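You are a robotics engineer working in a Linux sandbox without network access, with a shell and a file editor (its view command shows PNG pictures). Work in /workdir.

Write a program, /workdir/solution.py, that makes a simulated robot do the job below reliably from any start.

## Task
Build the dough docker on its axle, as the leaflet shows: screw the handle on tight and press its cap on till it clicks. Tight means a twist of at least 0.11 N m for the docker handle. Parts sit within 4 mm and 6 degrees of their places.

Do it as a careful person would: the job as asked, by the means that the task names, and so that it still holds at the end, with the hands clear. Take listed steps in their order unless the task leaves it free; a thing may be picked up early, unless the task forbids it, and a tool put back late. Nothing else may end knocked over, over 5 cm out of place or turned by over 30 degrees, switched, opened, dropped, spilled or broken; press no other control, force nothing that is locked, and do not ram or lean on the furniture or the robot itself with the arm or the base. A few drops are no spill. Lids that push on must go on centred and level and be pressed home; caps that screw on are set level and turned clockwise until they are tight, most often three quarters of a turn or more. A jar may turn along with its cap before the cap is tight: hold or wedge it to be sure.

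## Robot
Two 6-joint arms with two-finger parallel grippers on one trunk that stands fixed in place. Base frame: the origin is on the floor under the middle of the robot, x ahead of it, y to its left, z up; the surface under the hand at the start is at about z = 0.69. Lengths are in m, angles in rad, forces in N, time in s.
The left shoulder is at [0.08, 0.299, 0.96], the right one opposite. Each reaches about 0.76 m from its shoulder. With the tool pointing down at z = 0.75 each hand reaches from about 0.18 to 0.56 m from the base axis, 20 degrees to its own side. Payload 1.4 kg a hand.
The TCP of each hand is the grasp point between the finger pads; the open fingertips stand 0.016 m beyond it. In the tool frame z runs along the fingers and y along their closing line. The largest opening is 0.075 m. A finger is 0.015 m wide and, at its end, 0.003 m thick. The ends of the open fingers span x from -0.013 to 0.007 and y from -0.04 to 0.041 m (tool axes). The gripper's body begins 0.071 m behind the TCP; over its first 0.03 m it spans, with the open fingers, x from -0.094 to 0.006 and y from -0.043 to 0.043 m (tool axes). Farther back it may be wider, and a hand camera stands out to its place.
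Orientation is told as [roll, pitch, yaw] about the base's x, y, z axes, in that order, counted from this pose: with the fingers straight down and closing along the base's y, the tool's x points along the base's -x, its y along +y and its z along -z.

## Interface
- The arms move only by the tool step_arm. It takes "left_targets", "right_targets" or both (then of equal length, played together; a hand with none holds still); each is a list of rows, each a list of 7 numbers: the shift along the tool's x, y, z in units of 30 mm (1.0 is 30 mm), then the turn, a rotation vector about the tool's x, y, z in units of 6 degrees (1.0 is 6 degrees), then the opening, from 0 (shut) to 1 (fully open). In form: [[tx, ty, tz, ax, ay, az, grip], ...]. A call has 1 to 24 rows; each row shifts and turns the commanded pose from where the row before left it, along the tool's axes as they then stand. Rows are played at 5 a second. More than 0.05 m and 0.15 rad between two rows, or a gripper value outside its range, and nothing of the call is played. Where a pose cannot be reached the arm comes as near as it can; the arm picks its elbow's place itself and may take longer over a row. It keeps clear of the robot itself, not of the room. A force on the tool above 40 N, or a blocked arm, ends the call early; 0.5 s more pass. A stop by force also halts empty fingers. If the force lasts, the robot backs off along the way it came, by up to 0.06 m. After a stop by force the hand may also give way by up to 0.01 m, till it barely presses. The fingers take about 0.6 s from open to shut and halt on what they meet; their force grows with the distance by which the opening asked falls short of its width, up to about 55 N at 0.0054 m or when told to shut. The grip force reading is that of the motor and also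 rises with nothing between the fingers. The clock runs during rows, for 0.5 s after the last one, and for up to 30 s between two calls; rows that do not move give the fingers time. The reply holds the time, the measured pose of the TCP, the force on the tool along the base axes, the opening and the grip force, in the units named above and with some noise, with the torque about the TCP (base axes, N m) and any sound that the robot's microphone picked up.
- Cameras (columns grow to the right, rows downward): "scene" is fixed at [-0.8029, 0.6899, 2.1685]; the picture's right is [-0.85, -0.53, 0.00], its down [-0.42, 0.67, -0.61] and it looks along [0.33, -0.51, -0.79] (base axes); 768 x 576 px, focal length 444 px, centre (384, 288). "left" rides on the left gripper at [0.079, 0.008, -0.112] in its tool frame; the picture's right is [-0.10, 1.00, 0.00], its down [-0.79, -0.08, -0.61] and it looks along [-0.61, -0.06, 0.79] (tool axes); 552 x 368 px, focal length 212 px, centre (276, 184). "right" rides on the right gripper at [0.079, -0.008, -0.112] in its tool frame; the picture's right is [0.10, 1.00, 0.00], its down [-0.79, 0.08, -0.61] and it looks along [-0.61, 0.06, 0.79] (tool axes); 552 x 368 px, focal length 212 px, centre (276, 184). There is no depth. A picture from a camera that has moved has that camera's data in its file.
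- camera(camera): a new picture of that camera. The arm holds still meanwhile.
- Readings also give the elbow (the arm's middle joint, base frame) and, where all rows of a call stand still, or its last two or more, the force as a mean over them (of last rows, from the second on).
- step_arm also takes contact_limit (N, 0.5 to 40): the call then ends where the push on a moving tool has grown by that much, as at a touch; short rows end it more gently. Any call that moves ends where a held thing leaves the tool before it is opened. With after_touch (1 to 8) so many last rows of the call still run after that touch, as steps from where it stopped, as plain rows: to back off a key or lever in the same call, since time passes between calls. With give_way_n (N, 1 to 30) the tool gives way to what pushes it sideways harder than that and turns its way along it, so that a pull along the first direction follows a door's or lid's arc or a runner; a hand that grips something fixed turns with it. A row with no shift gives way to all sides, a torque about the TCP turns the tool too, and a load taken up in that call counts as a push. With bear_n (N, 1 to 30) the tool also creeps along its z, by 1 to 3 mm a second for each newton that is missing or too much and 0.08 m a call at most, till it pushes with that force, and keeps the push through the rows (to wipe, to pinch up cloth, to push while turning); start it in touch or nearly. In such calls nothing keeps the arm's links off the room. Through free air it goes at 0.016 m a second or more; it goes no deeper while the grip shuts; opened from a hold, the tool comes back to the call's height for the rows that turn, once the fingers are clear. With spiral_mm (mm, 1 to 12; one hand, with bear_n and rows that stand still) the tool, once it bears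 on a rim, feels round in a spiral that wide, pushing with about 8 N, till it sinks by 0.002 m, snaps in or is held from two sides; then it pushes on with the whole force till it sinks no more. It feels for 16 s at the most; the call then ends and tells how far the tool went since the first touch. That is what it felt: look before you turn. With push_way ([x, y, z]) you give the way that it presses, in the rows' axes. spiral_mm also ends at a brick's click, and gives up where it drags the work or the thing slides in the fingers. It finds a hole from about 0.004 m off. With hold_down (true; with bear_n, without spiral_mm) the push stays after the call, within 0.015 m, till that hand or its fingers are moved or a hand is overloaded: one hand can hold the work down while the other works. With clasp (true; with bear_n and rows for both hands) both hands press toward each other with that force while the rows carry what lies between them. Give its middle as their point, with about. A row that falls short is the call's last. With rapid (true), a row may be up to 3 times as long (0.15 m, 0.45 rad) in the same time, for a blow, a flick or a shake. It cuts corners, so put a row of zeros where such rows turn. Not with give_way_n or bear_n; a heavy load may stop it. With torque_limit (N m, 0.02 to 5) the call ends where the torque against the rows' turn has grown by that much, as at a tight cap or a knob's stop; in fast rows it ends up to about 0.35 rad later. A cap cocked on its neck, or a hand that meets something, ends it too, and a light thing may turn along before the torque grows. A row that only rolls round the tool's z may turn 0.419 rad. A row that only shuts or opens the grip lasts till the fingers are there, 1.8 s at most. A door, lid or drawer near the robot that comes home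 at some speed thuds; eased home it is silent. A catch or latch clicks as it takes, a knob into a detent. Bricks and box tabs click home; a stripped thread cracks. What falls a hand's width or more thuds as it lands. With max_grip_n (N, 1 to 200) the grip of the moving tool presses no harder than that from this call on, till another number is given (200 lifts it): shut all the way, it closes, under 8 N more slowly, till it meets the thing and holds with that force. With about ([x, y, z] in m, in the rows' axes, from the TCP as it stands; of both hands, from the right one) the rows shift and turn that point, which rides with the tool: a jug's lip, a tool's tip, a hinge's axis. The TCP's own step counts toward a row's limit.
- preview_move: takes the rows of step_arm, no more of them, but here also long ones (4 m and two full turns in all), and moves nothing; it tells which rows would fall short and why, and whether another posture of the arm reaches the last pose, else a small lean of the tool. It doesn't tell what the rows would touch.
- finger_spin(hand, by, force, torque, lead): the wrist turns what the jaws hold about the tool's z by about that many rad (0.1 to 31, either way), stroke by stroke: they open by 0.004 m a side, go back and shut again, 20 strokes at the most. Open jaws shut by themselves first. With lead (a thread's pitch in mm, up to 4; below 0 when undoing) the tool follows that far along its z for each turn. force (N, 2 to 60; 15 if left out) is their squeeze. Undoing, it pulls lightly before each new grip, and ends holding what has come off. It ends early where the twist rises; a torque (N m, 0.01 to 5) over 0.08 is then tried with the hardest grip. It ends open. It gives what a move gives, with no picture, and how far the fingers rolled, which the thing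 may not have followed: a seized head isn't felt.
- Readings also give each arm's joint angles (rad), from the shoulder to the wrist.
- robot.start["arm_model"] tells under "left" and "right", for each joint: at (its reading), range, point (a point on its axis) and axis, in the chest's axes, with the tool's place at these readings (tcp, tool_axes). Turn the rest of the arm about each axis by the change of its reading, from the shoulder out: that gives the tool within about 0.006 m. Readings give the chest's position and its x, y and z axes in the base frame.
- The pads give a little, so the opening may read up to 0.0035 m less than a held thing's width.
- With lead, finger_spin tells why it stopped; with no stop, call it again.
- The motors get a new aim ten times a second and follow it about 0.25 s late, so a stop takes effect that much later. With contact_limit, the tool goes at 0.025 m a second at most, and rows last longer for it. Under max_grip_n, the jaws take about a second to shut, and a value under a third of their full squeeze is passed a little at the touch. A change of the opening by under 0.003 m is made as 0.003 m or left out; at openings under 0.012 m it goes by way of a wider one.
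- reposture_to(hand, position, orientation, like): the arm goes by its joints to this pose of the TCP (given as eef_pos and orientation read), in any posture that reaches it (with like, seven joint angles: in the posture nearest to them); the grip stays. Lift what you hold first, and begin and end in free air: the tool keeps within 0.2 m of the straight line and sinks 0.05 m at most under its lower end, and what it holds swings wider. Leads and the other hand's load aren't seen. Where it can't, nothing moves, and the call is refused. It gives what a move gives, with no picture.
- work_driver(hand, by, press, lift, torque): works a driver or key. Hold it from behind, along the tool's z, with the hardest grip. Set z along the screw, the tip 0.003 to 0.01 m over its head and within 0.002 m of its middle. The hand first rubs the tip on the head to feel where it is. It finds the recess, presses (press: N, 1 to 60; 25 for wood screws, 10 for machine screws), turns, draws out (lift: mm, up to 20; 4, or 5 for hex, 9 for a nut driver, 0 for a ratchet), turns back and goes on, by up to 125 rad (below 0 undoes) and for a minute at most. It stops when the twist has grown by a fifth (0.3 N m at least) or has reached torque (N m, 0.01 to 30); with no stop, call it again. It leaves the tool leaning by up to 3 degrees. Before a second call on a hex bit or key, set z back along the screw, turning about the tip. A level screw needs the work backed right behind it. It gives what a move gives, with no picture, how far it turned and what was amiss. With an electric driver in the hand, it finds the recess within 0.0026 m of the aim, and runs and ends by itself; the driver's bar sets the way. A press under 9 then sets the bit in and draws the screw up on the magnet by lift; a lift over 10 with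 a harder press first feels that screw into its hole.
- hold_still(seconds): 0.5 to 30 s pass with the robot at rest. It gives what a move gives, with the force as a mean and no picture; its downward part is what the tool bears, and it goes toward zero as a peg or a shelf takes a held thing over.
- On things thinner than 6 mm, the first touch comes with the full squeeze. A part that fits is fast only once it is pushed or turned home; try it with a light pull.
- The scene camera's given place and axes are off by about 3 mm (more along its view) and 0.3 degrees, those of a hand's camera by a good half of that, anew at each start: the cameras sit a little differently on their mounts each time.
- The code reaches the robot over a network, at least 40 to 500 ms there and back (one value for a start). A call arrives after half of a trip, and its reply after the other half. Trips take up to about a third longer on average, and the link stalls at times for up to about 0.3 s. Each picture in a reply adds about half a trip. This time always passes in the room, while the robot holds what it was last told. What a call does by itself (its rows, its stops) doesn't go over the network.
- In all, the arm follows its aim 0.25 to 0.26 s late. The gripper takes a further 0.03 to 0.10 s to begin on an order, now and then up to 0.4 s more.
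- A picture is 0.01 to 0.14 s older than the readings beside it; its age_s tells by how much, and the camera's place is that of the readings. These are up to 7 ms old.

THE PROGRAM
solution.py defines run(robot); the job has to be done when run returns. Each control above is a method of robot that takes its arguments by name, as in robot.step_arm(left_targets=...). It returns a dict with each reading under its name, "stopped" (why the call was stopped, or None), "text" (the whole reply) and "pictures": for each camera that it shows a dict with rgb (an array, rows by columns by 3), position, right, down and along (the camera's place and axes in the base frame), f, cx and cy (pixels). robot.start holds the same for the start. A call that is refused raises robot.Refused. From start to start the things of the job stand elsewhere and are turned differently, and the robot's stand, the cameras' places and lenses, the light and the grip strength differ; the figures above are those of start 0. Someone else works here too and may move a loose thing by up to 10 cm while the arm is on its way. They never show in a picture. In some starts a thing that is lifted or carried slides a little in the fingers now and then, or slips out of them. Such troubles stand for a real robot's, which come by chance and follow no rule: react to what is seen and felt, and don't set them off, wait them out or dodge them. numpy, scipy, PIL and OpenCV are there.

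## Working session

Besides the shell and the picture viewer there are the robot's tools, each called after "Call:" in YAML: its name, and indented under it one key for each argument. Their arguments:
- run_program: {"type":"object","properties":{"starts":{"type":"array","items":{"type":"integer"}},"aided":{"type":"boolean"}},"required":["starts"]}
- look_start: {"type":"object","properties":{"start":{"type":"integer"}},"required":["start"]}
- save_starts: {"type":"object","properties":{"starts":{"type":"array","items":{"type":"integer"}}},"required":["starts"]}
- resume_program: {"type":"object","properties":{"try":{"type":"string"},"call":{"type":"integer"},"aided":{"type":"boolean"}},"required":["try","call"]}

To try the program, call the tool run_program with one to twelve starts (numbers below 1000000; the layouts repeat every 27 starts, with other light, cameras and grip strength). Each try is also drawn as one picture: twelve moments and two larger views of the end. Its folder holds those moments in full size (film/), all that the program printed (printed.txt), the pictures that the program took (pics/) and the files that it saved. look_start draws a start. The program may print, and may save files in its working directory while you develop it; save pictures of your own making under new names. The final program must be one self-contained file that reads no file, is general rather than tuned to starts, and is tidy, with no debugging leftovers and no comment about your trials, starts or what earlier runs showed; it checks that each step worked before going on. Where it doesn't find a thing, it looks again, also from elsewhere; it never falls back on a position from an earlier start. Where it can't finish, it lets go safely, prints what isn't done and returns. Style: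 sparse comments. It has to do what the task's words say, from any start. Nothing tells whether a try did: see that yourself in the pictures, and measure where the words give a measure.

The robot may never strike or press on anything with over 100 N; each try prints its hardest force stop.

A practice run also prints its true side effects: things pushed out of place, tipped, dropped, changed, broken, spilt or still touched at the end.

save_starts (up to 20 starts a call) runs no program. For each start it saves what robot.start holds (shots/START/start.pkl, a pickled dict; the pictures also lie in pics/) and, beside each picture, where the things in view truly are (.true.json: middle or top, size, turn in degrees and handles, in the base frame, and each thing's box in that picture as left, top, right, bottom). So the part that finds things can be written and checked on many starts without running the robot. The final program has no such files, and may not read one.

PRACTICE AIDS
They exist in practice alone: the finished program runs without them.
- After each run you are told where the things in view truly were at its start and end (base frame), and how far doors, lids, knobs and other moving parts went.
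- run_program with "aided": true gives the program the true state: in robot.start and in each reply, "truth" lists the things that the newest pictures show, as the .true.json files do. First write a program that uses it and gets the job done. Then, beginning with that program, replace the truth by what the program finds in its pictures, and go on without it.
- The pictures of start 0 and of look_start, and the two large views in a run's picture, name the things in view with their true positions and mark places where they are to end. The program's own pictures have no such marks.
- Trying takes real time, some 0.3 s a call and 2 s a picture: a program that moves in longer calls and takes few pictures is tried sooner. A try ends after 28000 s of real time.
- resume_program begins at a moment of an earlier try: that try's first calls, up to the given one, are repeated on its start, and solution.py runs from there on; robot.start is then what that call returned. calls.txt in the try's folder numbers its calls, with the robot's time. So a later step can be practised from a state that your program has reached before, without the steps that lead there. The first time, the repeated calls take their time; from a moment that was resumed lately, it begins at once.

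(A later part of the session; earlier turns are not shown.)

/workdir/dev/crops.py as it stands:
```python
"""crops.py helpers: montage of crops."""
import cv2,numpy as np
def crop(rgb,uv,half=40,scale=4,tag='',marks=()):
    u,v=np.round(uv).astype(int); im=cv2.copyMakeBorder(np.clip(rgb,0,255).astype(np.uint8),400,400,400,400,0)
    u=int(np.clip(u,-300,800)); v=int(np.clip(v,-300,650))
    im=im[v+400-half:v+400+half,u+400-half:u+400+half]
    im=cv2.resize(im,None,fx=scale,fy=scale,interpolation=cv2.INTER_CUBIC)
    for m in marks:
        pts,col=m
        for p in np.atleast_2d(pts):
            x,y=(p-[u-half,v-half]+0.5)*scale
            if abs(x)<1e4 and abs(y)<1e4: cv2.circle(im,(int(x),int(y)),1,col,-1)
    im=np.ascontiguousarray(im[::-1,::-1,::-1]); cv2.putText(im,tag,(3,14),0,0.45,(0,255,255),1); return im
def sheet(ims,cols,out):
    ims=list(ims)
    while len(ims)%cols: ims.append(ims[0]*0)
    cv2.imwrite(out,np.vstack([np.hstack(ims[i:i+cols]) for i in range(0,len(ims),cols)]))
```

```bash
cd /workdir; cat dev/room.py dev/rec.py dev/x6.py; sed -n 1,250p dev/job.py
```

```text
def hand_balls(width):
    """Centres (tool axes) and radii of balls that cover the hand, fingertips first."""
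    finger = np.array([[0.001, 0.002, 0.012, 0.005], [-0.005, 0.006, -0.008, 0.011], [-0.012, 0.014, -0.032, 0.02],
                       [-0.018, 0.02, -0.058, 0.022], [-0.045, 0.01, -0.06, 0.018]]) + [0, width / 2, 0, 0]
    half = np.vstack([finger, [[x, 0.028, -0.086, 0.018] for x in (-0.08, -0.045, -0.01)]])
    body = [[-0.044, 0, -0.12, 0.045], [-0.044, 0, -0.17, 0.045], [0.03, 0, -0.12, 0.03], [0.088, 0, -0.125, 0.032]]
    return np.vstack([np.stack([half, half * [1, -1, 1, 1]], 1).reshape(-1, 4), body])


def arm_balls(arm, q, width):
    """Centres and radii of balls over the hand, its load and the forearm."""
    hand = np.vstack([hand_balls(width)] + ([arm.held.balls()] if arm.held else []))
    p, R = arm.model(q)[:2]
    return np.vstack([p + hand[:, :3] @ R.T, forearm(arm.chain(q)[3])]), np.r_[hand[:, 3], [0.05] * 4]


def forearm(joints):
    return np.array([joints[4], joints[3], 0.7 * joints[3] + 0.3 * joints[2], 0.4 * joints[3] + 0.6 * joints[2]])


def trunk_gap(arm, q):
    """How far the arm is from where the robot halts it before its own trunk, mast and shoulders."""
    guard = np.array([[x, side * y, -0.057, r] for x, y, r in ((-0.068, 0.04, 0.049), (-0.01, 0.047, 0.042)) for side in (-1, 1)]
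                     + [[0.088, 0, -0.121, 0.037], [0.046, 0, -0.116, 0.035], [-0.046, 0, -0.173, 0.055], [0, 0, 0, 0.03]])
    p, R, _, joints = arm.chain(q)
    x, y, z = np.vstack([p + guard[:, :3] @ R.T, forearm(joints)]).T
    gaps = [outside(x - 0.145, np.abs(y) - 0.43, np.abs(z - 0.825) - 0.02), np.hypot(x + 0.08, y) - 0.05,
            outside(np.hypot(x - 0.06, np.abs(y) - 0.3) - 0.055, np.abs(z - 0.95) - 0.06)]
    return (np.min(gaps, 0) - np.r_[guard[:, 3], [0.05] * 4]).min()


def outside(*sides):
    """Distance from a box or post, given the distances beyond each pair of its sides."""
    sides = np.stack(np.broadcast_arrays(*sides), -1)
    return norm(np.maximum(sides, 0)) + np.minimum(sides.max(-1), 0)


class Room:
    """What the arms must keep clear of, and routes round it."""

    TUCKED = np.array([-0.15, 1.7, 1.2])

    def __init__(self, arms):
        self.arms, self.posts, self.block = arms, {}, None

    def local(self, points):
        """Places in the board's axes, from the top of the block in its middle."""
        return (points - self.block.p) @ rot([0, 0, self.block.spin])

    def inland(self, points):
        """How far places lie inside the board's rim."""
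        return (BOARD_HALF - np.abs(self.local(points)[..., :2])).min(-1)

    def fixed(self, points, but=()):
        """Distance of each point from the posts, the block, the leaflet and the wall."""
        x, y, z = points.T
        gaps = [outside(np.hypot(x - p[0], y - p[1]) - radius, z - top)
                for name, (p, radius, top) in self.posts.items() if name not in but]
        if self.block:
            x, y, z = self.local(points).T
            gaps += [outside(np.abs(x) - 0.038, np.abs(y) - 0.038, z), 0.425 - x,
                     np.max([0.45 * (z + 0.045) - 0.89 * (x - 0.225), np.abs(y) - 0.21, z - 0.215], 0)]
        else:
            gaps.append(z - TIP)
        return np.min(gaps, 0)

    def gaps(self, arm, q, width=None, but=()):
        """Each ball's distance from the things round it and the robot itself; then its height over the board."""
        centres, radii = arm_balls(arm, q, width or (arm.width if arm.held else arm.grip * OPENING))
        gaps = [self.fixed(centres, but), trunk_gap(arm, q) + radii]
        if 'arm' not in but:
            other = self.arms[arm is self.arms[0]]
            if not np.array_equal(other.covered[0], other.q):
                other.covered = (other.q, *arm_balls(other, other.q, other.width))
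            gaps.append((norm(centres[:, None] - other.covered[1]) - other.covered[2]).min(1) - 0.015)
        return np.min(gaps, 0) - radii, centres[:, 2] - radii - BOARD

    def clearance(self, arm, q, **how):
        return min(g.min() for g in self.gaps(arm, q, **how))

    def vias(self, arm, start, goal):
        """Postures to go round by: over the straight way, and for an empty hand also drawn in toward the shoulder."""
        dice = np.random.default_rng(0)
        (p, R), (to, axes) = arm.model(start)[:2], arm.model(goal)[:2]
        vias = []
        for t in np.clip(dice.uniform(-0.3, 1.3, 90), 0, 1):
            at = p + t * (to - p) + dice.normal(size=3) * dice.uniform(0, 0.07)
            at[2] += dice.uniform() * (max(p[2], to[2], TIP) + 0.07 - at[2])
            vias.append(arm.solve(at, rot(t * turn_of(axes @ R.T)) @ R, start + t * (goal - start)))
        drawn = start + (goal - start) * np.clip(dice.uniform(-0.3, 1.3, (20 if arm.held else 120, 1)), 0, 1)
        drawn[:, 1:4] += dice.uniform(0, 1, (len(drawn), 1)) * (self.TUCKED - drawn[:, 1:4])
        drawn += dice.normal(size=drawn.shape) * [0.2, 0.15, 0.25, 0.2, 0.1, 0.1]
        vias += list(np.clip(drawn, arm.limits[:, 0] + 0.1, arm.limits[:, 1] - 0.1))
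        return [q for q in vias if q is not None and q[2] > 0.65]

    def route(self, arm, start, goal, margin):
        """Corners of a short clear way in joint space, or None."""
        ends = [(q, self.clearance(arm, q) - 0.003) for q in (start, goal)]

        def clear(q):
            return self.clearance(arm, q) > min([margin] + [gap + 2 * margin * norm(q - end) for end, gap in ends])

        def passable(a, b):
            return all(clear(q) for q in np.linspace(a, b, int(np.abs(b - a).max() / 0.04) + 2))

        def length(*corners):
            return norm(np.diff(corners, axis=0) * [1, 1, 1, 0.3, 0.3, 0.3]).sum()

        if passable(start, goal):
            return [start, goal]
        outs, backs = [], []
        for via in sorted(filter(clear, self.vias(arm, start, goal)), key=lambda q: length(start, q, goal)):
            out, back = passable(start, via), passable(goal, via)
            if out and back:
                return [start, via, goal]
            outs += [via] * out
            backs += [via] * back
        pairs = sorted(itertools.product(outs, backs), key=lambda pair: length(start, *pair, goal))
        return next(([start, a, b, goal] for a, b in pairs[:150] if passable(a, b)), None)

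    def travel(self, arm, goal):
        if goal is None:
            raise Trouble('a place is out of reach')
        corners = self.route(arm, arm.q, goal, 0.025) or self.route(arm, arm.q, goal, 0.012)
        if corners is None:
            raise Trouble('no clear way')
        path = []
        for a, b in zip(corners, corners[1:]):
            count = int(np.abs(b - a).max() / 0.055) + 2
            path += [a + (b - a) * (0.6 * t + 0.4 * t * t * (3 - 2 * t)) for t in np.arange(1, count + 1) / count] + [b]
        if not arm.follow(path):
            raise Trouble('the arm was stopped')
        if np.abs(arm.q - goal).max() > 0.03:
            arm.follow(np.linspace(arm.q, goal, 5)[1:])

    def park(self, arm):
        goal = np.r_[-0.5, self.TUCKED, 1.57, 0]
        if np.abs(arm.q - goal).max() > 0.1:
            self.travel(arm, goal)


import pickle, time
class Rec:
    def __init__(s, robot):
        s._r=robot; s.start=robot.start; s.Refused=robot.Refused; s.log=[('start',{},robot.start)]; s.n=0; s.out=open('notes.txt','w')
    def __getattr__(s,n):
        f=getattr(s._r,n)
        def g(**kw):
            r=f(**kw); s.n+=1; k=dict(r)
            if r.get('pictures'):
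                k['pictures']={a:dict(c,rgb=cv2.imencode('.png',c['rgb'])[1]) for a,c in r['pictures'].items()}
            if 'truth' in r and r['truth']: s.truth=r['truth']
            s.log.append((n,kw,k))
            if r.get('stopped'): s.note('STOP',n,r['stopped'])
            extra=[l for l in r.get('text','').split('\n') if l and not l.startswith(('clock','left_','right_','chest','left joints','right joints'))]
            extra=[l for l in extra if any(w in l for w in ('heard','short','stopped','left the','meet'))]
            if extra and n!='camera': s.note('TEXT',n,' | '.join(extra))
            return r
        return g
    def note(s,*a):
        with np.printoptions(precision=4,suppress=True,linewidth=200):
            print('[%d]'%s.n,*[round(float(x),4) if isinstance(x,(float,np.floating)) else x for x in a],file=s.out,flush=True)
    def truth_near(s,p):
        T=s.__dict__.get('truth') or s.start.get('truth')
        if not T: return ''
        t=min(T,key=lambda t:norm(p-t['centre']))
        return 'TRUE %s d=%s yaw %s tilt %s'%(t['name'].split()[-1],((p-t['centre'])*1e3).round(1),t['yaw'],t['tilt'])
    def save(s):
        pickle.dump(s.log,open('log.pkl','wb'))


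def run(robot):
    robot = Rec(robot)
    job = Job(robot); eyes = job.eyes
    T = robot.start['truth']
    fl = max([t['centre'] for t in T if t['name'] == 'end flange'], key=lambda c: c[1])
    axle = np.array([fl[0] + 0.105, fl[1] - 0.035])
    try:
        eyes.survey()
        off = np.r_[eyes.tip.p[:2] - axle, 0]
        for m in job.map.marks: job.note(m.kind, m.hits, m.here, m.p, m.spin, job.truth(m.p))
        tilted = [t for t in T if t['name'] == 'pin wheel' and t['tilt'] > 5]
        if tilted:
            p = np.array(tilted[0]['centre']) + off
            for turn in (0.4, -0.4, 0):
                eyes.view(job.left, p, turn)
            for m in job.map.of('wheel'):
                if norm(m.p - p) < 0.03: job.note('was found', m.p - p); m.here = False
            mark = job.map.add('wheel', p, (0.005, 0.005, 0.001)); mark.up = rot([0, np.radians(tilted[0]['tilt']), 0])
        else:
            mark = min([m for m in job.map.marks if m.here and m.kind in SHAPES], key=lambda m: job.plan(m)[0])
        gap, *plan = job.slide_plan(mark)
        job.note('slide plan', mark.kind, mark.p, gap, plan and (plan[0].side, plan[1][:, 2], plan[2].p - mark.p))
        job.slide(mark, *plan)
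        gap, *plan = job.plan(job.staged)
        job.pick(job.staged, *plan)
        job.put(plan[0])
    except Exception:
        import traceback; robot.note(traceback.format_exc())
    robot.note('END'); robot.save(); print(' ' * 2500)


STACK = ['flange'] + ['wheel', 'spacer'] * 6 + ['wheel', 'flange']
# Opening that the fingers read round each thing, and where it lies between them.
WIDTHS = {'wheel': 0.0328, 'flange': 0.0385, 'spacer': 0.0248, 'cap': 0.0245, 'handle': 0.0253}
PINCH, CLASP = np.array([0.0005, 0, 0.0135]), np.array([-0.004, 0, 0.0])
PERIODS = {'wheel': PIN_PITCH, 'handle': np.pi / 2, 'mounted': np.pi / 2}
SEATED, CROWN = TIP - 0.007, SHOULDER + 0.07
FINGERTIPS, TWIST = np.array([0.003, 0, 0.017]), 0.18
# How far off the axis a thing rests on its rim.
RIMS = {'flange': 0.011, 'handle': 0.0075, 'cap': 0.0045}
LIFT, LEANS = 0.055 * UP, (-0.1, 0.72)
ROOMY, TIGHT = 0.016, 0.007


def half(kind):
    return 0.035 if kind == 'handle' else SHAPES[kind][2] / 2


def radius_of(kind):
    return 0.018 if kind == 'handle' else reach_of(kind)


def opening(kind):
    return {'wheel': 0.0405, 'cap': 0.047, 'handle': 0.052}.get(kind) or WIDTHS[kind] + 0.013


def grip_point(kind):
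    return CLASP if kind == 'handle' else PINCH


def snap(kind, yaw, spin):
    """The nearest yaw at which the fingers meet a wheel between its pins, or the handle on its flats."""
    if kind not in PERIODS:
        return yaw
    return yaw + wrap(spin + (kind == 'wheel') * PIN_PITCH / 2 - yaw, PERIODS[kind])


class Held:
    """A thing in the fingers: its middle and axes in the tool's frame, with its x along the hand's heading."""

    def __init__(self, kind, p, axes):
        self.kind, self.p, self.axes, self.first = kind, p, axes, None

    def balls(self):
        ends = (-0.02, 0.02) if self.kind == 'handle' else (0.0,)
        return np.array([[*(self.p + z * self.axes[:, 2]), radius_of(self.kind)] for z in ends])

    def hull(self):
        return self.p + circle(radius_of(self.kind) + 0.003, (-half(self.kind) - 0.002, half(self.kind) + 0.002)) @ self.axes.T

    def lean(self):
        return np.arctan2(-self.axes[0, 2], -self.axes[2, 2])

    def carry(self, p, yaw):
        """The tool pose that holds the thing level at p, as far as the hand can lean."""
        R = rot([0, 0, yaw]) @ self.axes.T @ rot([0, self.lean() - np.clip(self.lean(), *LEANS), 0])
        return p - R @ self.p, R


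class Eyes:
    """Finds the things and keeps the map of them up to date."""

    SURVEY = [(0.35, 0.27, 1.0, 0, 0.15), (0.1, 0.36, 0.99, 0.4, 0.4), (-0.3, 0.25, 0.98, -0.3, 0.05), (-0.45, 0.36, 0.99, 0.4, 0.4),
              (-0.85, 0.3, 1.0, -0.2, 0.2), (-0.8, 0.4, 1.0, 0.5, 0.45), (-0.4, 0.33, 0.99, -0.6, 0.35)]

    def __init__(self, arms, room):
        self.arms, self.room, self.map = arms, room, Map(arms)
        self.tip, self.top = None, COLLAR

    def axis(self, z):
        return np.r_[self.tip.p[:2], z]

    def solid(self, picture, mark, spin=None):
        if picture.shows(mark.p) and norm(mark.p - picture.p) < 0.5:
            find = Outline(picture, mark.kind, mark.p, reach=0.008, spin=spin)
            self.note('   solid', mark.kind, find.misfit, find.uv - picture.pixels(mark.p))  #D
            if find.misfit < (0.5 if mark.kind in PERIODS else 0.42):
                return [find]
        return []

    def look(self, arm, target=None, most=6):
        """Take a picture, fit the map to it and return what it shows of each mark."""
        picture = arm.shoot()
        finds, block = [], self.room.block
        if arm.held:
            self.inspect(arm, picture)
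            picture.hide(picture.tcp + arm.held.hull() @ picture.tool.T)
        if self.tip:
            finds += self.solid(picture, self.tip, None if self.tip is target else self.tip.spin)
            if self.tip.kind == 'mounted':
                picture.hide(self.axis(0) + circle(0.02, (SHOULDER, CROWN + 0.012)))
            if self.top > COLLAR:
                picture.hide(self.axis(0) + circle(PIN_RADIUS + 0.003, (COLLAR - 0.002, self.top + 0.002)))
            finds += self.solid(picture, block, block.spin)
            picture.hide(self.axis(0) + circle(0.008, (BLOCK, TIP + 0.002)))
            picture.hide(block.p + square(0.039, 0.001, (0.001, -0.043)) @ rot([0, 0, block.spin]).T)
        for mark in self.map.of('handle'):
            finds += self.solid(picture, mark, None if mark is target else mark.spin)
        parts = find_parts(picture, most, target.p if target else None)
        if target and target.kind in SHAPES:
            find = Find(picture, target.kind, target.p, target.up, reach=0.009)
            rivals = [f for f in parts if norm(f.p - find.p) < 0.02]
            self.note('   target', find.misfit, find.misfit < 5 and (find.plausible(0.88), find.uv - picture.pixels(target.p)))  #D
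            if find.plausible(0.88 if rivals else 1.0):
                parts = [find] + [f for f in parts if f not in rivals]
        finds += [f for f in parts if self.tip or f.misfit < 0.64]
        pairs = self.map.match(picture, finds)
        for i, find in enumerate(finds):
            if i not in pairs and find.kind in SHAPES and find.misfit < 0.64 and not self.stray(find):
                pairs[i] = self.map.add(find.kind, find.p)
                self.note('   new', find.kind, find.p, find.misfit)  #D
        for i, mark in pairs.items():
            self.map.record(picture, mark, finds[i])
        self.map.keep(picture)
        self.note('look', arm.side, len(finds), len(pairs), picture.error.std() if pairs else '')  #D
        return {mark: finds[i] for i, mark in pairs.items()}

    def stray(self, find):
        """Whether a find is more likely a dark patch beyond the board."""
        return bool(self.tip) and self.room.inland(find.p) < (0.015 if find.kind == 'cap' else -0.005)

    def inspect(self, arm, picture):
        """Measure how the thing lies in the fingers now."""
        held, p, R = arm.held, picture.tcp, picture.tool
        if held.kind == 'handle':
            start, axes = held.first or (held.p, held.axes)
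            find = Outline(picture, 'handle', p + R @ start, R @ axes, reach=0.02, spin=0.0, hinge=R[:, 1])
        else:
            find = Find(picture, held.kind, p + R @ held.p, R @ held.axes, spin=PIN_PITCH / 2)
        self.note('   held', find.misfit, ((find.p - p) @ R - held.p) @ held.axes * 1e3, turn_of(held.axes.T @ R.T @ find.up)[1], find.spin, 'w', arm.width, self.truth(find.p))  #D
        held.p, held.axes = (find.p - p) @ R, R.T @ find.up
        if held.kind == 'wheel':
            held.axes = held.axes @ rot([0, 0, wrap(find.spin - PIN_PITCH / 2, PIN_PITCH)])
        held.first = held.first or (held.p, held.axes)

    def stacked(self, arm, kind, below):
        """Whether this part now lies on top of the stack."""
        picture, top = arm.shoot(), self.top + 2 * half(kind)
        if 'spacer' in (kind, below):
            rings = [ring[ring @ (picture.p - self.axis(top)) > 0] for ring in (circle(0.009, [0], 24), circle(0.0125, [0], 24) - 0.003 * UP)]
            blue = max(np.mean(picture.warmth_at(self.axis(top if kind == 'spacer' else self.top) + ring) < BLUE) for ring in rings[:1 + (kind == 'spacer')])
            self.note('stacked', kind, blue, self.truth(self.axis(top - half(kind))))  #D
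            return (blue > 0.4) == (kind == 'spacer')
        picture.hide(self.axis(0) + circle(0.0055, (top, TIP)))
        find = Find(picture, kind, self.axis(top - half(kind)), reach=0.003)
        self.note('stacked', kind, find.misfit, (find.p - self.tip.p)[:2] * 1e3, self.truth(self.axis(top - half(kind))))  #D
        return find.misfit < 0.88 and norm((find.p - self.tip.p)[:2]) < 0.005

    def mounted(self, arm, bottom):
        """Whether the handle stands on the axle; from now on it marks the axis."""
        old = self.tip
        self.tip = self.map.add('mounted', self.axis(bottom + 0.035), (0.003, 0.003, 0.001))
        old.here = False
        if self.tip in self.look(arm, self.tip):
            self.room.posts['axle'] = (self.tip.p, 0.018, CROWN + 0.005)
            return True
        self.tip.here, self.tip, old.here = False, old, True
        return False

    def survey(self):
        for arm in self.arms:
            self.room.travel(arm, np.r_[arm.q[0], Room.TUCKED, 1.57, 0])
            self.room.park(arm)
        for arm, side in zip(self.arms, (1, -1)):
            for way, out, z, turn, lean in self.SURVEY:
                q = arm.solve(np.r_[(arm.base + out * heading(side * way))[:2], z], tool(side * (way + turn), lean))
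                if q is not None:
                    self.room.travel(arm, q)
                    self.look(arm, most=40)
            self.room.park(arm)
        self.map.adjust(2)
        pictures = self.map.pictures
        block = self.locate(pictures, 'block', *scan(pictures, 'rod', BLOCK, circle(0.03, [0], 6)))
        self.tip = block and self.locate(pictures, 'tip', np.r_[block.p[:2], TIP], 1.0)
        if not self.tip:
            raise Trouble('the axle was not found')
        self.room.block = block
        self.room.posts['axle'] = (self.tip.p, 0.012, TIP)
        for mark in filter(self.stray, self.map.marks):
            mark.here = False
        self.find_handle(pictures)

    def locate(self, pictures, kind, p, score):
        """A new mark for a solid, if the pictures agree on it."""
        finds = [(picture, Outline(picture, kind, p, reach=0.008, spin=0.0 if kind == 'tip' else None))
                 for picture in pictures if score > 0.05 and picture.shows(p) and norm(p - picture.p) < 0.55]
        self.note('locate', kind, p, score, [(round(float(f.misfit), 2), *map(float, (f.p - p)[:2].round(3))) for _, f in finds])  #D
        finds = [(picture, f) for picture, f in finds if f.misfit < (0.5 if kind == 'handle' else 0.42)]
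        if len(finds) < 2:
            return None
        mark = self.map.add(kind, p)
        for picture, find in finds:
            self.map.record(picture, mark, find)
        mark.spin = np.angle(sum(np.exp(4j * f.spin) for _, f in finds)) / 4
        self.map.adjust(3)
        return mark

    def find_handle(self, pictures):
        taken = [(m.p, 0.06 if m.kind == 'block' else 0.022) for m in self.map.marks if m.here]
        mark = self.locate(pictures, 'handle', *scan(pictures, 'handle', BOARD + 0.035, np.outer([-0.025, 0, 0.02], UP), taken))
        if mark:
            self.room.posts['handle'] = (mark.p, 0.018, BOARD + 0.07)

    def view(self, arm, p, turn=0.0):
        """Look at a place from near by, if this arm can."""
        for distance, lean, aside in itertools.product((0.25, 0.35), (0.15, 0.3, 0.45, 0.6), (turn, turn + 0.5, turn - 0.5)):
            yaw = bearing(arm, p) + aside
            R = tool(yaw, lean)
            q = arm.solve(p - distance * tool(yaw, lean + 0.3)[:, 2] - R @ arm.eye, R)
            if arm.ease(q) > ROOMY and self.room.clearance(arm, q, but=['arm']) > 0.025:
                self.room.park(self.arms[arm is self.arms[0]])
                self.room.travel(arm, q)
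                self.look(arm, most=40)
                return True
        return False

    def search(self, kind, count, near):
        """Look round, beginning near this place, until the map holds so many of a kind; False if it never does."""
        block = self.room.block
        places = [np.r_[block.p[:2], BOARD] + rot([0, 0, block.spin]) @ [x, y, 0] for x in (-0.1, 0.13) for y in (-0.36, -0.14, 0.14, 0.36)]
        for p, turn in itertools.product([np.r_[near[:2], BOARD]] + sorted(places, key=lambda p: norm(p - near)), (0.4, -0.4)):
            if len(self.map.of(kind)) >= count:
                break
            self.note('search', kind, p)  #D
            if any(self.view(arm, p, turn) for arm in sorted(self.arms, key=lambda a: norm(p - a.base))) and kind == 'handle':
                self.find_handle(self.map.pictures[-3:])
        return len(self.map.of(kind)) >= count

    def forget(self, mark):
        mark.here = False
        self.room.posts.pop(mark.kind, None)


class Job:
    """The steps of the leaflet. The left hand builds; either hand brings things within its reach."""

    def __init__(self, robot):
        self.left, self.right = self.arms = [Arm(robot, 'left'), Arm(robot, 'right')]
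        self.room = Room(self.arms)
        self.eyes = Eyes(self.arms, self.room)
        self.map, self.staged, self.lost = self.eyes.map, None, None
        self.due = Counter(['handle', 'cap'] + STACK)
        self.note = self.eyes.note = robot.note  #D
        self.eyes.truth = self.truth = robot.truth_near  #D

    def trace(self, arm, what):  #D
        self.note(what, ' '.join(arm.trace)); arm.trace = []  #D
  #D
    def leeway(self, arm, mark, R, shut=False):
```

```bash
cd /workdir; sed -n 250,760p dev/job.py
```

```text
    def leeway(self, arm, mark, R, shut=False):
        """How much room the open hand has round a thing, or the shut hand on top of it, and straight up from there."""
        kind, width = mark.kind, 0.001 if shut else opening(mark.kind)
        p = mark.p + (half(kind) * UP - R @ FINGERTIPS if shut else -R @ grip_point(kind))
        low = arm.solve(p, R)
        high = None if low is None else arm.solve(p + LIFT, R, low)
        if high is None:
            return -1.0
        but = ['arm', 'handle'] if kind == 'handle' else ['arm']
        (gap, heights), (upper, _) = [self.room.gaps(arm, q, width, but) for q in (low, high)]
        balls = hand_balls(width)
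        gap, centres = np.minimum(gap, upper), p + balls[:, :3] @ R.T
        for other in self.map.marks:
            if other.here and other is not mark and other.kind in SHAPES:
                beside = norm(centres[:, :2] - other.p[:2]) - reach_of(other.kind)
                gap[:len(balls)] = np.minimum(gap[:len(balls)], outside(beside, centres[:, 2] - BOARD - 0.012) - balls[:, 3] + 0.004)
        gap[:6] += 0.008
        sight = self.room.fixed(np.linspace(mark.p, p + R @ arm.eye, 8)[1:], ['handle'])
        return min(gap.min(), heights[6:len(balls)].min() + 0.008, sight.min() + 0.006 * (1 + shut), arm.ease(low), arm.ease(high))

    def stance(self, arm, mark, lean):
        """The most room for taking a thing at this lean, and the yaw that gives it."""
        best, ahead = (-1.0, None), bearing(arm, mark.p)
        if norm((mark.p - arm.base)[:2]) < 0.55 + 0.15 * lean:
            for yaw in dict.fromkeys(round(snap(mark.kind, ahead + 0.16 * k, mark.spin), 4) for k in sorted(range(-12, 13), key=abs)):
                best = max(best, (self.leeway(arm, mark, tool(yaw, lean)), yaw), key=lambda b: b[0])
                if best[0] > 0.02:
                    break
        return best

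    def plan(self, mark):
        """The room there is for taking a thing, and with which arm, yaw and lean."""
        left, right, lean = self.left, self.right, self.lean_for(mark.kind)
        options = [(left, lean), (left, lean + 0.1), (right, 0.35), (left, 0.3), (right, 0.5), (left, 0.6), (right, 0.2),
                   (right, 0.6), (left, 0.7), (left, 0.15), (right, 0.7), (left, 0.0), (right, 0.05)]
        best = (-1.0,)
        for arm, lean in options:
            gap, yaw = self.stance(arm, mark, lean)
            best = max(best, (gap, arm, yaw, lean), key=lambda b: b[0])
            if gap > ROOMY:
                break
        self.note('plan', mark.kind, mark.p, best[0], best[1:] and (best[1].side, *map(float, best[2:])))  #D
        return best

    def over_axle(self, held):
        """A yaw at which the left hand can do its work on the axle with this grip, or None."""
        arm, eyes = self.left, self.eyes
        if not 0.2 < held.lean() < 0.72:
            return None
        ahead = bearing(arm, eyes.tip.p)
        if held.kind == 'handle':
            yaws, turns, heights = ahead + np.pi / 4 + np.array([0, -0.15, 0.15, -0.3]), (0.15, -0.8, -1.75), (TIP + 0.06, TIP + 0.02)
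        else:
            yaws = [snap('wheel', ahead - 0.25, self.room.block.spin) + k * PIN_PITCH for k in (0, 1, -1)]
            turns, heights = (0,), (TIP + 0.1, TIP + 0.05) if held.kind == 'cap' else (TIP + 0.035, TIP - 0.065)
        for yaw in yaws:
            postures = (arm.solve(*held.carry(eyes.axis(z), yaw + turn)) for z in heights for turn in turns)
            if all(arm.ease(q) > 0.012 and self.room.gaps(arm, q, 0.06, ['arm', 'axle', 'stack'])[0].min() > 0.012 for q in postures):
                return yaw
        return None

    def lean_for(self, kind):
        for lean in (0.38, 0.45, 0.52, 0.59):
            if self.over_axle(Held(kind, grip_point(kind), tool(0, lean - 0.04).T)) is not None:
                return lean
        return 0.65

    def sight(self, arm, mark, touch=None):
        """Where the thing lies as seen from the hand; a touch counts unless a finger may have met the thing instead."""
        find = self.eyes.look(arm, mark).get(mark)
        if not find:
            self.eyes.forget(mark)
            self.lost = mark.p
            raise Trouble(f'the {mark.kind} is not where it was')
        excess = 0.0
        if touch and abs(self.offset(arm, mark.p)[1]) < 0.005:
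            self.note('touch', touch.excess()[0] * 1e3)  #D
            excess = self.map.feel(touch)
        return self.map.pictures[-1].hit(find.uv, mark.p[2] + excess)

    def offset(self, arm, p):
        """How far the fingers are ahead of a place, to its left and above it."""
        return (arm.place_of(PINCH) - p) @ rot([0, 0, arm.yaw()])

    def land(self, arm, p, floor, above, within):
        """Set the fingertips down either side of a place, on what stands this high there."""
        tip = arm.fingertip()
        arm.centre(PINCH, np.r_[p[:2], floor + (arm.place_of(PINCH) - arm.place_of(tip))[2]], above, within)
        free = arm.sink(tip, floor - 0.007)
        self.trace(arm, 'land')  #D
        self.note('landed', self.offset(arm, p) * 1e3, 'tip %.1f' % (1e3 * (arm.place_of(tip)[2] - floor)), arm.force, self.truth(p))  #D
        return None if free else Touch(arm, tip, floor)

    def straddle(self, arm, mark, yaw, lean):
        """Bring the open fingers down round a thing: a touch tells the height, a look the place."""
        kind, wheel, p = mark.kind, mark.kind == 'wheel', self.sight(arm, mark)
        R = tool(snap(kind, yaw, mark.spin), lean)
        arm.glide(p - R @ grip_point(kind) + 0.022 * UP, R, step=0.006)
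        if kind == 'handle':
            p = self.sight(arm, mark)
            arm.glide(p - R @ CLASP, R, step=0.005)
            p = self.sight(arm, mark)
            arm.centre(CLASP, p)
            return p
        touch = self.land(arm, p, BOARD + 0.009 * wheel, 0.008 if wheel else 0.012, 0.002)
        if wheel:
            arm.centre(PINCH, arm.place_of(PINCH), 0.0045, 1)
            arm.jaws(opening(kind))
        floor = BOARD + 0.0042 * wheel
        for slack in (0.002, 0.0035, 0.005):
            p = self.sight(arm, mark, touch)
            (ahead, aside, _), high = self.offset(arm, p), arm.place_of(arm.fingertip())[2] - floor
            self.note('seen', self.offset(arm, p) * 1e3, high * 1e3)  #D
            if abs(ahead) < slack and abs(aside) < 0.003 and high < 0.0016:
                break
            touch = self.land(arm, p, floor, 0.008 if wheel else 0.005 if abs(aside) < 0.004 else 0.012, 0.001)
            touch = None if wheel else touch
        return p

    def pick(self, mark, arm, yaw, lean):
        kind, R = mark.kind, tool(yaw, lean)
        self.room.park(self.arms[arm is self.left])
        mark.failures += 1
        arm.grip = (0.018 if kind == 'wheel' else opening(kind)) / OPENING
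        self.room.travel(arm, arm.solve(mark.p - R @ grip_point(kind) + LIFT, R))
        p = self.straddle(arm, mark, yaw, lean)
        arm.jaws(0, max_grip_n=35)
        self.note('shut', arm.width, (arm.place_of(grip_point(kind)) - p) * 1e3, arm.force)  #D
        if abs(arm.width - WIDTHS[kind]) > 0.002:
            raise Trouble(f'the {kind} was not gripped well')
        self.eyes.forget(mark)
        at, R = arm.pose()
        arm.held = Held(kind, (p - at) @ R * [1, 0, 1], R.T @ rot([0, 0, arm.yaw()]))
        self.rise(arm)
        self.eyes.look(arm)

    def rise(self, arm, lift=LIFT):
        """Take the hand straight up, or else up and back toward its shoulder."""
        p, R = arm.pose()
        goals = [p + lift - back * heading(bearing(arm, p)) for back in (0, 0.004, 0.01, 0.02)]
        arm.move(next((goal for goal in goals if arm.line(goal, R)), goals[0]), R)

    def spare(self, kind, places):
        """How far a thing's edge would be from the block, the other things and the board's rim at these places."""
        x, y, _ = self.room.local(places).T
        gaps = [outside(np.abs(x) - 0.038, np.abs(y) - 0.038), self.room.inland(places)]
        gaps += [norm((places - m.p)[:, :2]) - radius_of(m.kind) for m in self.map.marks if m.here and m.kind in WIDTHS]
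        return np.min(gaps, 0) - radius_of(kind)

    def havens(self, mark):
        """Near places to which a thing can slide straight and where a hand can take it well."""
        kind, lean, found = mark.kind, self.lean_for(mark.kind), 0
        for distance in (0.04, 0.06, 0.09, 0.12):
            for angle in np.arange(12) * np.pi / 6:
                way = np.r_[mark.p[:2], BOARD + half(kind)] + np.outer(np.linspace(0, distance, 12), heading(angle))
                spare, spot = self.spare(kind, way), Mark(kind, way[-1], (0.01, 0.01, 2e-4))
                spot.spin = mark.spin
                if spare[-1] > 0.015 and spare.min() > min(spare[0], 0.005) - 0.001 and any(
                        self.stance(arm, spot, lean)[0] > 0.02 for arm, lean in ((self.left, lean), (self.right, 0.35))):
                    found += 1
                    yield spot
            if found > 3:
                break

    def slide_plan(self, mark):
        """The room there is for sliding a thing to a better place, and with which arm and tool axes, and where to."""
        poses, mark.here = [], False
        for arm, turn, lean, roll in itertools.product(self.arms, np.arange(-8, 9) * 0.3, (0, 0.2, 0.45, 0.7), (0, 0.3, -0.3, 0.6, -0.6)):
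            R = tool(bearing(arm, mark.p) + turn, lean, roll)
            gap = min(self.leeway(arm, mark, R, True), 0.02) if norm((mark.p - arm.base)[:2]) < 0.7 else -1.0
            poses.append((gap, 0.001 * abs(turn) + 0.004 * abs(roll) + 0.004 * abs(lean - 0.4), arm, R))
        plans = [(-1.0, -1.0)]
        for spot in self.havens(mark):
            way, midway = spot.p - mark.p, Mark(mark.kind, (mark.p + spot.p) / 2, spot.spread)
            for gap, cost, arm, R in sorted(poses, key=lambda pose: pose[1] - pose[0])[:25]:
                gap = min(gap, self.leeway(arm, midway, R, True), self.leeway(arm, spot, R, True))
                plans.append((gap - cost - 0.05 * norm(way) + 0.003 * R[:, 0] @ way / norm(way), gap, arm, R, spot))
        mark.here = True
        return max(plans, key=lambda plan: plan[0])[1:]

    def slide(self, mark, arm, R, spot):
        """Draw a thing along under the shut fingertips."""
        top = half(mark.kind) * UP
        self.room.park(self.arms[arm is self.left])
        mark.failures += 1
        arm.grip = 0.0
        self.room.travel(arm, arm.solve(mark.p + top - R @ FINGERTIPS + LIFT, R))
        p = self.sight(arm, mark)
        arm.glide(p + top - R @ FINGERTIPS + 0.018 * UP, R, step=0.006)
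        arm.centre(FINGERTIPS, p + top, 0.008, 0.002)
        arm.sink(FINGERTIPS, p[2] - 0.006)
        self.trace(arm, 'hook')  #D
        self.note('hooked', (arm.place_of(FINGERTIPS) - p - top) * 1e3, arm.force, self.truth(p))  #D
        arm.shoot()  #D
        at, R = arm.pose()
        down = arm.line(at - 0.005 * UP, R)
        along = down and arm.line(at - 0.005 * UP + spot.p - p, R, 0.004, down[-1])
        if not along:
            raise Trouble('a place is out of reach')
        self.eyes.forget(mark)
        self.lost = spot.p
        arm.follow(down + along, pressing=True)
        self.note('drawn', (arm.place_of(FINGERTIPS) - spot.p - top) * 1e3, arm.force)  #D
        arm.shoot()  #D
        self.rise(arm)
        self.staged = self.map.add(mark.kind, spot.p, spot.spread)
        self.sight(arm, self.staged)
        self.lost = None
        self.note('slid', (self.staged.p - spot.p) * 1e3, self.truth(spot.p))  #D

    def free_spot(self, arm):
        """A mark on the board where this hand can set its load down and the left can take it well; and the yaw for that."""
        held, block = arm.held, self.room.block
        grid = np.mgrid[-0.15:0.151:0.02, -0.38:0.381:0.02, 0:1].reshape(3, -1).T @ rot([0, 0, block.spin]).T
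        spots = grid + np.r_[block.p[:2], BOARD + half(held.kind)]
        for mark in self.map.marks:
            if mark.here and mark is not self.eyes.tip:
                spots = spots[norm((spots - mark.p)[:, :2]) > radius_of(held.kind) + (0.08 if mark is block else radius_of(mark.kind) + 0.022)]
        cost = 0.3 * norm(spots - arm.pose()[0]) + sum(np.abs(norm((spots - a.base)[:, :2]) - 0.42) for a in (arm, self.left))
        if self.staged:
            cost -= norm(spots - self.staged.p) < 0.012
        best, lean = (TIGHT, None), self.lean_for(held.kind)
        for p in spots[np.argsort(cost)][:120]:
            mark = Mark(held.kind, p, (0.004, 0.004, 2e-4))
            mark.spin = snap(held.kind, 0, 0) + bearing(self.left, p)
            gap, yaw = self.stance(arm, mark, np.clip(held.lean(), *LEANS))
            if gap > best[0]:
                best = max(best, (min(gap, self.stance(self.left, mark, lean)[0]), (mark, yaw)), key=lambda b: b[0])
            if best[0] > 0.02:
                break
        if not best[1]:
            raise Trouble('no free place to set a thing down')
        self.note('put', best[1][0].p, best[1][1], best[0])  #D
        return best[1]

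    def put(self, arm):
        held = arm.held
        mark, yaw = self.free_spot(arm)
        self.room.park(self.arms[arm is self.left])
        self.room.travel(arm, arm.solve(*held.carry(mark.p + LIFT, yaw)))
        self.eyes.look(arm)
        arm.glide(*held.carry(mark.p + 0.01 * UP, yaw), step=0.006)
        arm.sink(held.p, mark.p[2] - 0.01)
        self.trace(arm, 'set')  #D
        self.staged = self.map.add(held.kind, np.r_[arm.place_of(held.p)[:2], mark.p[2]], mark.spread)
        self.staged.spin = mark.spin
        arm.release(opening(held.kind))
        self.rise(arm)
        if held.kind == 'handle':
            self.room.posts['handle'] = (self.staged.p, 0.018, BOARD + 0.07)
        self.sight(arm, self.staged)

    def choose(self, kind):
        """The thing of this kind to take next, with its plan."""
        if self.lost is not None or not self.map.of(kind):
            self.eyes.search(kind, self.due[kind], self.eyes.tip.p if self.lost is None else self.lost)
            self.lost = None
        if not self.map.of(kind):
            raise Trouble(f'no {kind} was found')
        best = (-1.0,)
        for mark in sorted(self.map.of(kind), key=lambda m: (m.failures, m is not self.staged, norm(m.p - self.eyes.tip.p))):
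            gap, *plan = self.plan(mark)
            best = max(best, (gap, mark, *plan), key=lambda b: b[0])
            if gap > ROOMY:
                break
        if best[0] < ROOMY and kind in SHAPES:
            for mark in self.map.of(kind):
                gap, *plan = self.slide_plan(mark)
                self.note('slide plan', mark.p, gap, plan and (plan[0].side, plan[1][:, 2], plan[2].p - mark.p))  #D
                if gap > max(best[0], TIGHT):
                    self.slide(mark, *plan)
                    return None
        if best[0] < TIGHT:
            raise Trouble(f'a {kind} cannot be reached')
        return best[1:]

    def fetch(self, kind):
        """Get a thing of this kind into the left hand; returns the yaw for the work on the axle."""
        for _ in range(5):
            plan = self.choose(kind)
            if not plan:
                continue
            arm = plan[1]
            self.pick(*plan)
            yaw = self.over_axle(arm.held) if arm is self.left else None
            if yaw is not None:
                return yaw
            self.put(arm)
        raise Trouble(f'the {kind} could not be brought to the axle')

    def hover(self, yaw, top, aside):
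        """Hold the thing over the axle, so far ahead and to the left of it, with its underside just over this height."""
        arm, eyes, held = self.left, self.eyes, self.left.held
        low, shift = top + half(held.kind) + 0.006, rot([0, 0, yaw]) @ np.r_[aside, 0]
        if norm(arm.place_of(held.p) - eyes.axis(low)) > 0.04:
            self.room.travel(arm, arm.solve(*held.carry(eyes.axis(low + 0.025), yaw)))
        else:
            self.rise(arm, 0.008 * UP)
            arm.move(*held.carry(eyes.axis(low + 0.025), yaw))
        eyes.look(arm)
        arm.move(*held.carry(eyes.axis(low) + shift, yaw), step=0.005)
        eyes.look(arm)
        aim = eyes.axis(top + half(held.kind)) + shift
        arm.centre(held.p, aim, 0.006)
        self.note('hover', aside, eyes.tip.p, self.truth(eyes.axis(0.81)))  #D
        return aim

    def gauge(self, yaw, top):
        """Rest the held thing's rim on top of the axle; returns the height that the model gives for its underside there."""
        arm, held = self.left, self.left.held
        if arm.sink(held.p, self.hover(yaw, top, (0, RIMS[held.kind]))[2] - 0.009):
            raise Trouble('the top of the axle was not felt')
        self.trace(arm, 'gauge')  #D
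        touch = Touch(arm, held.p - half(held.kind) * held.axes[:, 2], top)
        self.note('gauged', touch.excess()[0] * 1e3)  #D
        if held.kind == 'flange':
            self.map.feel(touch)
        return top + touch.excess()[0]

    def mate(self, yaw, top, depth):
        """Slip the held thing over the top of the axle, at least this deep."""
        arm = self.left
        for aside in ((0, 0), (0.0025, 0), (-0.0025, 0), (0, 0.002), (0, -0.002), (0.005, 0), (-0.005, 0)):
            aim = self.hover(yaw, top, aside) - depth * UP
            free = arm.sink(arm.held.p, aim[2])
            self.trace(arm, 'mate')  #D
            if free:
                return aim
        raise Trouble(f'the {arm.held.kind} does not go on')

    def back_off(self, width):
        """Let go and draw the hand back from the axle."""
        arm = self.left
        arm.release(width)
        p, R = arm.pose()
        if norm((p - self.eyes.tip.p)[:2]) < 0.035:
            arm.move(p - 0.05 * heading(arm.yaw()) + 0.015 * UP, R)

    def slide_on(self, yaw):
        """Put the held part over the tip and take it down as far as the hand can follow."""
        arm, held, eyes = self.left, self.left.held, self.eyes
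        if eyes.top == COLLAR:
            self.gauge(yaw, TIP)
        aim = np.r_[self.mate(yaw, TIP, 0.01)[:2], max(eyes.top + half(held.kind) + 0.006, TIP - 0.062)]
        R = arm.pose()[1]
        arm.glide(aim - R @ held.p, R, step=0.004, pressing=True)
        self.note('lower', aim[2], (arm.place_of(held.p) - aim) * 1e3, arm.force)  #D
        self.back_off(opening(held.kind))

    def thread(self, kind, below):
        arm, eyes = self.left, self.eyes
        yaw, sure = self.fetch(kind), True
        try:
            self.slide_on(yaw)
        except Dropped as trouble:
            if norm((trouble.place - eyes.tip.p)[:2]) > 0.04:
                raise
            self.note('DROPPED', trouble, arm.place_of(PINCH))  #D
            self.back_off(opening(kind))
            R, sure = tool(yaw, self.lean_for(kind)), False
            self.room.travel(arm, arm.solve(eyes.axis(max(eyes.top + 0.025, TIP - 0.045)) - 0.05 * heading(yaw) - R @ PINCH, R))
        seen, known = eyes.stacked(arm, kind, below), len(self.map.of(kind))
        if not (sure and seen) and (eyes.search(kind, max(known + 1, self.due[kind]), eyes.tip.p) or not (sure or seen)):
            raise Trouble(f'the {kind} is not on the axle')
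        self.due[kind] -= 1
        eyes.top += 2 * half(kind)
        self.room.posts['stack'] = (eyes.tip.p, PIN_RADIUS, eyes.top)

    def swing(self, grip, z, yaw, **options):
        """Take the hand round the axle to this yaw; False where the twist stops it."""
        arm = self.left
        path, start = [arm.q], arm.yaw()
        for turn in np.linspace(0, wrap(yaw - start), int(abs(wrap(yaw - start)) / 0.09) + 2)[1:]:
            path.append(arm.solve(*grip.carry(self.eyes.axis(z), start + turn), path[-1]))
            if path[-1] is None:
                raise Trouble('the hand cannot go round the axle')
        return arm.follow(path[1:], rest=2, **options)

    def seat_handle(self):
        arm = self.left
        yaw = self.fetch('handle')
        aim = self.mate(yaw, self.gauge(yaw, TIP), 0.004)
        arm.sink(arm.held.p, aim[2] - 0.008)
        self.trace(arm, 'seat')  #D
        self.swing(arm.held, arm.place_of(arm.held.p)[2] - 0.001, yaw - np.pi / 2, pressing=True, torque_limit=TWIST)
        self.note('first stroke', arm.place_of(arm.held.p), arm.yaw(), arm.force, arm.torque)  #D
        self.back_off(opening('handle'))
        if not self.eyes.mounted(arm, SEATED):
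            self.lost = self.eyes.tip.p
            raise Trouble('the handle did not stay on the axle')
        self.note('seated', self.eyes.tip.p, self.eyes.tip.spin, self.truth(self.eyes.tip.p))  #D

    def tighten(self):
        arm, eyes = self.left, self.eyes
        grip = Held('handle', CLASP, tool(0, self.lean_for('handle')).T)
        first, z, stops = self.over_axle(grip), SEATED + 0.034, 0
        if first is None:
            raise Trouble('the hand cannot go round the axle')
        yaw = snap('handle', first - np.pi / 4 + 0.15, eyes.tip.spin)
        p, R = grip.carry(eyes.axis(z), yaw)
        arm.grip = opening('handle') / OPENING
        self.room.travel(arm, arm.solve(p - 0.05 * heading(yaw) + 0.015 * UP, R))
        arm.move(p, R)
        for _ in range(40):
            arm.centre(CLASP, eyes.axis(z), within=0.003)
            arm.jaws(0, max_grip_n=35)
            if abs(arm.width - WIDTHS['handle']) > 0.003:
                raise Trouble('the handle was not gripped well')
            start = arm.yaw()
            free = self.swing(grip, z, min(first - np.pi / 2, start - 0.3), pressing=True, torque_limit=TWIST)
            stops = 0 if free else stops + 1 if start - arm.yaw() < 0.2 else 1
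            self.note('stroke', start, arm.yaw(), stops, (arm.place_of(CLASP) - eyes.axis(z)) * 1e3, arm.width, arm.force, arm.torque)  #D
            arm.release(opening('handle'))
            if stops == 2:
                break
            self.swing(grip, z, snap('handle', first - np.pi / 4 + 0.15, arm.yaw()))
        else:
            raise Trouble('the handle does not get tight')
        self.back_off(opening('handle'))
        if not eyes.mounted(arm, SHOULDER):
            raise Trouble('the handle is not seen on the axle')
        self.note('tight', eyes.tip.p, eyes.tip.spin, self.truth(eyes.tip.p))  #D

    def fit_cap(self):
        arm = self.left
        yaw = self.fetch('cap')
        self.mate(yaw, self.gauge(yaw, CROWN), 0.003)
        self.clicks = arm.clicks
        arm.push(15)
        self.note('pushed', arm.clicks - self.clicks, arm.place_of(arm.held.p), arm.force)  #D
        self.back_off(opening('cap'))
        picture = arm.shoot()  #D
        self.note('cap', self.truth(self.eyes.axis(CROWN)))  #D
        self.room.posts['axle'] = (self.eyes.tip.p, 0.018, CROWN + 0.006)

    def press_cap(self):
        arm, eyes = self.left, self.eyes
        tips = Held('cap', FINGERTIPS, tool(0, self.lean_for('cap')).T)
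        for force in (15, 19, 23):
            if arm.clicks > self.clicks:
                return
            p, R = tips.carry(eyes.axis(CROWN + 0.012), self.over_axle(tips))
            arm.grip = 0.0
            self.room.travel(arm, arm.solve(p + 0.02 * UP, R))
            eyes.look(arm)
            arm.move(p, R, step=0.005)
            arm.centre(FINGERTIPS, eyes.axis(CROWN + 0.004), 0.006)
            arm.push(force)
            self.note('pressed', arm.clicks - self.clicks, arm.place_of(FINGERTIPS), arm.force)  #D
            arm.move(p + 0.02 * UP, R)
        if arm.clicks == self.clicks:
            raise Trouble('the cap did not click')

    def recover(self):
        """Get both hands empty and into free air."""
        for arm in self.arms:
            p, R = arm.pose()
            close = self.eyes.tip and norm((p - self.eyes.tip.p)[:2]) < 0.035
            if arm.held:
                clear = self.room.posts['axle'][2] + half(arm.held.kind) + 0.025 if close else BOARD + half(arm.held.kind) + 0.04
                if p[2] < clear:
                    self.rise(arm, (clear + 0.013 - p[2]) * UP)
                self.put(arm)
            elif close:
                self.back_off(0.055)
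            elif p[2] < BOARD + 0.06:
                arm.release(arm.width + 0.008 if arm.grip < 0.01 and arm.width > 0.01 else max(arm.width, 0.015))
                self.rise(arm)

    def attempt(self, step, *what):
        for tries in range(8):
            try:
                if tries:
                    self.recover()
                return step(*what)
            except Trouble as trouble:
                self.note('TROUBLE', trouble)  #D
                last = trouble
                if isinstance(trouble, Dropped):
                    self.lost = trouble.place
        raise last

    def build(self):
        self.eyes.survey()
        for m in self.map.marks: self.note(m.kind, m.hits, m.p, m.spin, self.truth(m.p))  #D
        for kind, count in self.due.items():
            self.eyes.search(kind, count, self.eyes.tip.p)
        for kind, below in zip(STACK, [None] + STACK):
            self.attempt(self.thread, kind, below)
        for step in (self.seat_handle, self.tighten, self.fit_cap, self.press_cap):
            self.attempt(step)
        for arm in self.arms:
            self.room.park(arm)


def run(robot):
    robot = Rec(robot)  #D
    job = Job(robot)
    try:
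        job.build()
    except Trouble as trouble:
        print(f'Not done: {trouble}.')
    except Exception:  #D
        import traceback; robot.note(traceback.format_exc())  #D
    robot.note('END'); robot.save(); print(' ' * 2500)  #D
```

```bash
cd /workdir; cat /tmp/lay.py; python3 /tmp/lay.py 2>&1 | head -60; cat dev/harness.py dev/pics.py; cat /tmp/sub.py
```

```text
import pickle,re,sys,glob,json,os,time
sys.path.insert(0,'/workdir/dev'); from replay import *
G=load(); globals().update({k:v for k,v in G.items() if k[0]!='_'})
NM={'pin wheel':'wheel','spacer ring':'spacer','end flange':'flange','handle cap':'cap','docker handle':'handle'}
np.set_printoptions(precision=3,suppress=True,linewidth=200)
class Rb:
    def note(s,*a): pass
    def truth_near(s,p): return ''
def layout(st):
    T=[]
    for s in [k for k in range(200) if k%27==st]:
      for f in glob.glob(f'/workdir/shots/{s}/pics/*.true.json'):
        for t in json.load(open(f))['things']:
            if t['name'] in NM and all(norm(np.array(t['centre'])-u['centre'])>0.01 for u in T): T.append(t)
    fl=max([t['centre'] for t in T if t['name']=='end flange'],key=lambda c:c[1])
    return T,np.array([fl[0]+0.105,fl[1]-0.035,0.919])
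def setup(st):
    rb=Rb(); rb.start=pickle.load(open(f'/workdir/shots/{st}/start.pkl','rb')); T,axle=layout(st)
    job=Job(rb)
    for a in job.arms: a.q=np.r_[-0.5,Room.TUCKED,1.57,0]
    for t in T:
        m=job.map.add(NM[t['name']],t['centre']); m.spin=np.radians(t['yaw']); m.tilt=t['tilt']
        if m.kind=='handle': job.room.posts['handle']=(m.p,0.018,BOARD+0.07)
    m=job.map.add('cap',np.r_[axle[:2]+[-0.032,-0.141],0.708]); m.tilt=0
    job.eyes.tip=job.map.add('tip',axle); job.room.block=job.map.add('block',np.r_[axle[:2],BLOCK]); job.room.posts['axle']=(axle,0.012,TIP)
    return job
"""Pictures of a logged run with a map fitted to them and tied to the truth."""
import sys,pickle,glob,os,time
sys.path.insert(0,'/workdir/dev')
from crops import *
exec(''.join(open('/workdir/dev/%s.py'%n).read() for n in('core','map','vis','solid')))
NM={'pin wheel':'wheel','spacer ring':'spacer','end flange':'flange','handle cap':'cap','docker handle':'handle','docker axle':'axle'}
np.set_printoptions(precision=4,suppress=True,linewidth=200)
class Rb: pass
def pictures(run):
    L=pickle.load(open(glob.glob('/workdir/runs/%s*'%run)[0]+'/log.pkl','rb'))
    rb=Rb(); rb.start=L[0][2]; arms=[Arm(rb,'left'),Arm(rb,'right')]; out=[]
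    for i,(n,kw,r) in enumerate(L):
        if n=='camera' and kw['camera']!='scene':
            a=arms[kw['camera']=='right']; c=r['pictures'][a.side]
            rb.camera=lambda camera:{'pictures':{camera:dict(c,rgb=cv2.imdecode(c['rgb'],1))}}
            p=a.shoot(); p.i=i; p.width=a.width; p.truth=[dict(t,kind=NM[t['name']]) for t in r.get('truth') or [] if t['name'] in NM]; out.append(p)
        elif n!='start' and 'left_eef_pos' in r or n!='start' and 'right_eef_pos' in r:
            for a in arms:
                if a.side+'_targets' in kw or kw.get('hand')==a.side: a.read(r)
    return arms,out
def calibrated(run):
    f='/tmp/cal_%s.pkl'%run; arms,P=pictures(run)
    if os.path.exists(f): th=pickle.load(open(f,'rb'))
    else:
        M=Map(arms)
        for p in P:
            p.place()
            for t in p.truth:
                c=np.array(t['centre'])
                if t['kind'] in SHAPES and c[2]<0.712 and not any(norm(m.p-c)<0.0015 for m in M.marks):
                    for m in M.marks:
                        if norm(m.p-c)<0.015: m.here=False
                    c[2]=BOARD+SHAPES[t['kind']][2]/2; M.add(t['kind'],c,(4e-4,4e-4,2e-4))
            F=[f for f in find_parts(p) if p.width>0.045 or norm(f.uv-p.pixels(p.tcp))>45]
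            for k,m in M.match(p,F).items(): p.seen.append((m,F[k].uv,0.15+0.6*F[k].misfit))
            M.pictures.append(p); M.adjust(2)
        M.adjust(3); th=[a.theta for a in arms]; pickle.dump(th,open(f,'wb'))
    for a,t in zip(arms,th): a.theta=t
    for p in P: p.place()
    return arms,P
def outline(p,f):
    if isinstance(f,Outline): return f.samples[:,:2],(255,0,0)
    pts=[]
    for c in f.layers:
        m=cv2.resize(c,None,fx=4,fy=4)>0.5; e=m&~cv2.erode(m.astype(np.uint8),np.ones((3,3))).astype(bool)
        pts.append((np.argwhere(e)[::7,::-1]+0.5)/4-0.5+f.patch.uv[0,0])
    return np.vstack(pts),(255,0,0)
"""pics.py RUN out cols scale l,t,r,b calls...: montage of logged pictures (turned upright)."""
import sys,pickle,glob,cv2,numpy as np
run=glob.glob('/workdir/runs/%s*'%sys.argv[1])[0]; L=pickle.load(open(run+'/log.pkl','rb'))
cols=int(sys.argv[3]); sc=float(sys.argv[4]); l,t,r,b=map(int,sys.argv[5].split(',')); ims=[]; ids=[]
for a in sys.argv[6:]:
    if '-' in a: x,y=map(int,a.split('-')); ids+=range(x,min(y+1,len(L)))
    else: ids.append(int(a))
for i in ids:
    if L[i][0]!='camera': continue
    for k,c in L[i][2]['pictures'].items():
        im=cv2.imdecode(c['rgb'],1)[t:b,l:r][::-1,::-1,::-1]
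        im=cv2.resize(np.ascontiguousarray(im),None,fx=sc,fy=sc,interpolation=cv2.INTER_CUBIC)
        cv2.putText(im,'%d%s'%(i,k[0]),(3,14),0,0.5,(0,255,255),1); ims.append(im)
while len(ims)%cols: ims.append(ims[0]*0)
cv2.imwrite(sys.argv[2],np.vstack([np.hstack(ims[i:i+cols]) for i in range(0,len(ims),cols)]))
import os; os.chdir('/workdir/dev')
def sub(f,a,b,n=1):
    s=open(f).read(); assert s.count(a)>=1,(f,a); assert n!=1 or s.count(a)==1,(f,a,s.count(a)); open(f,'w').write(s.replace(a,b))
```

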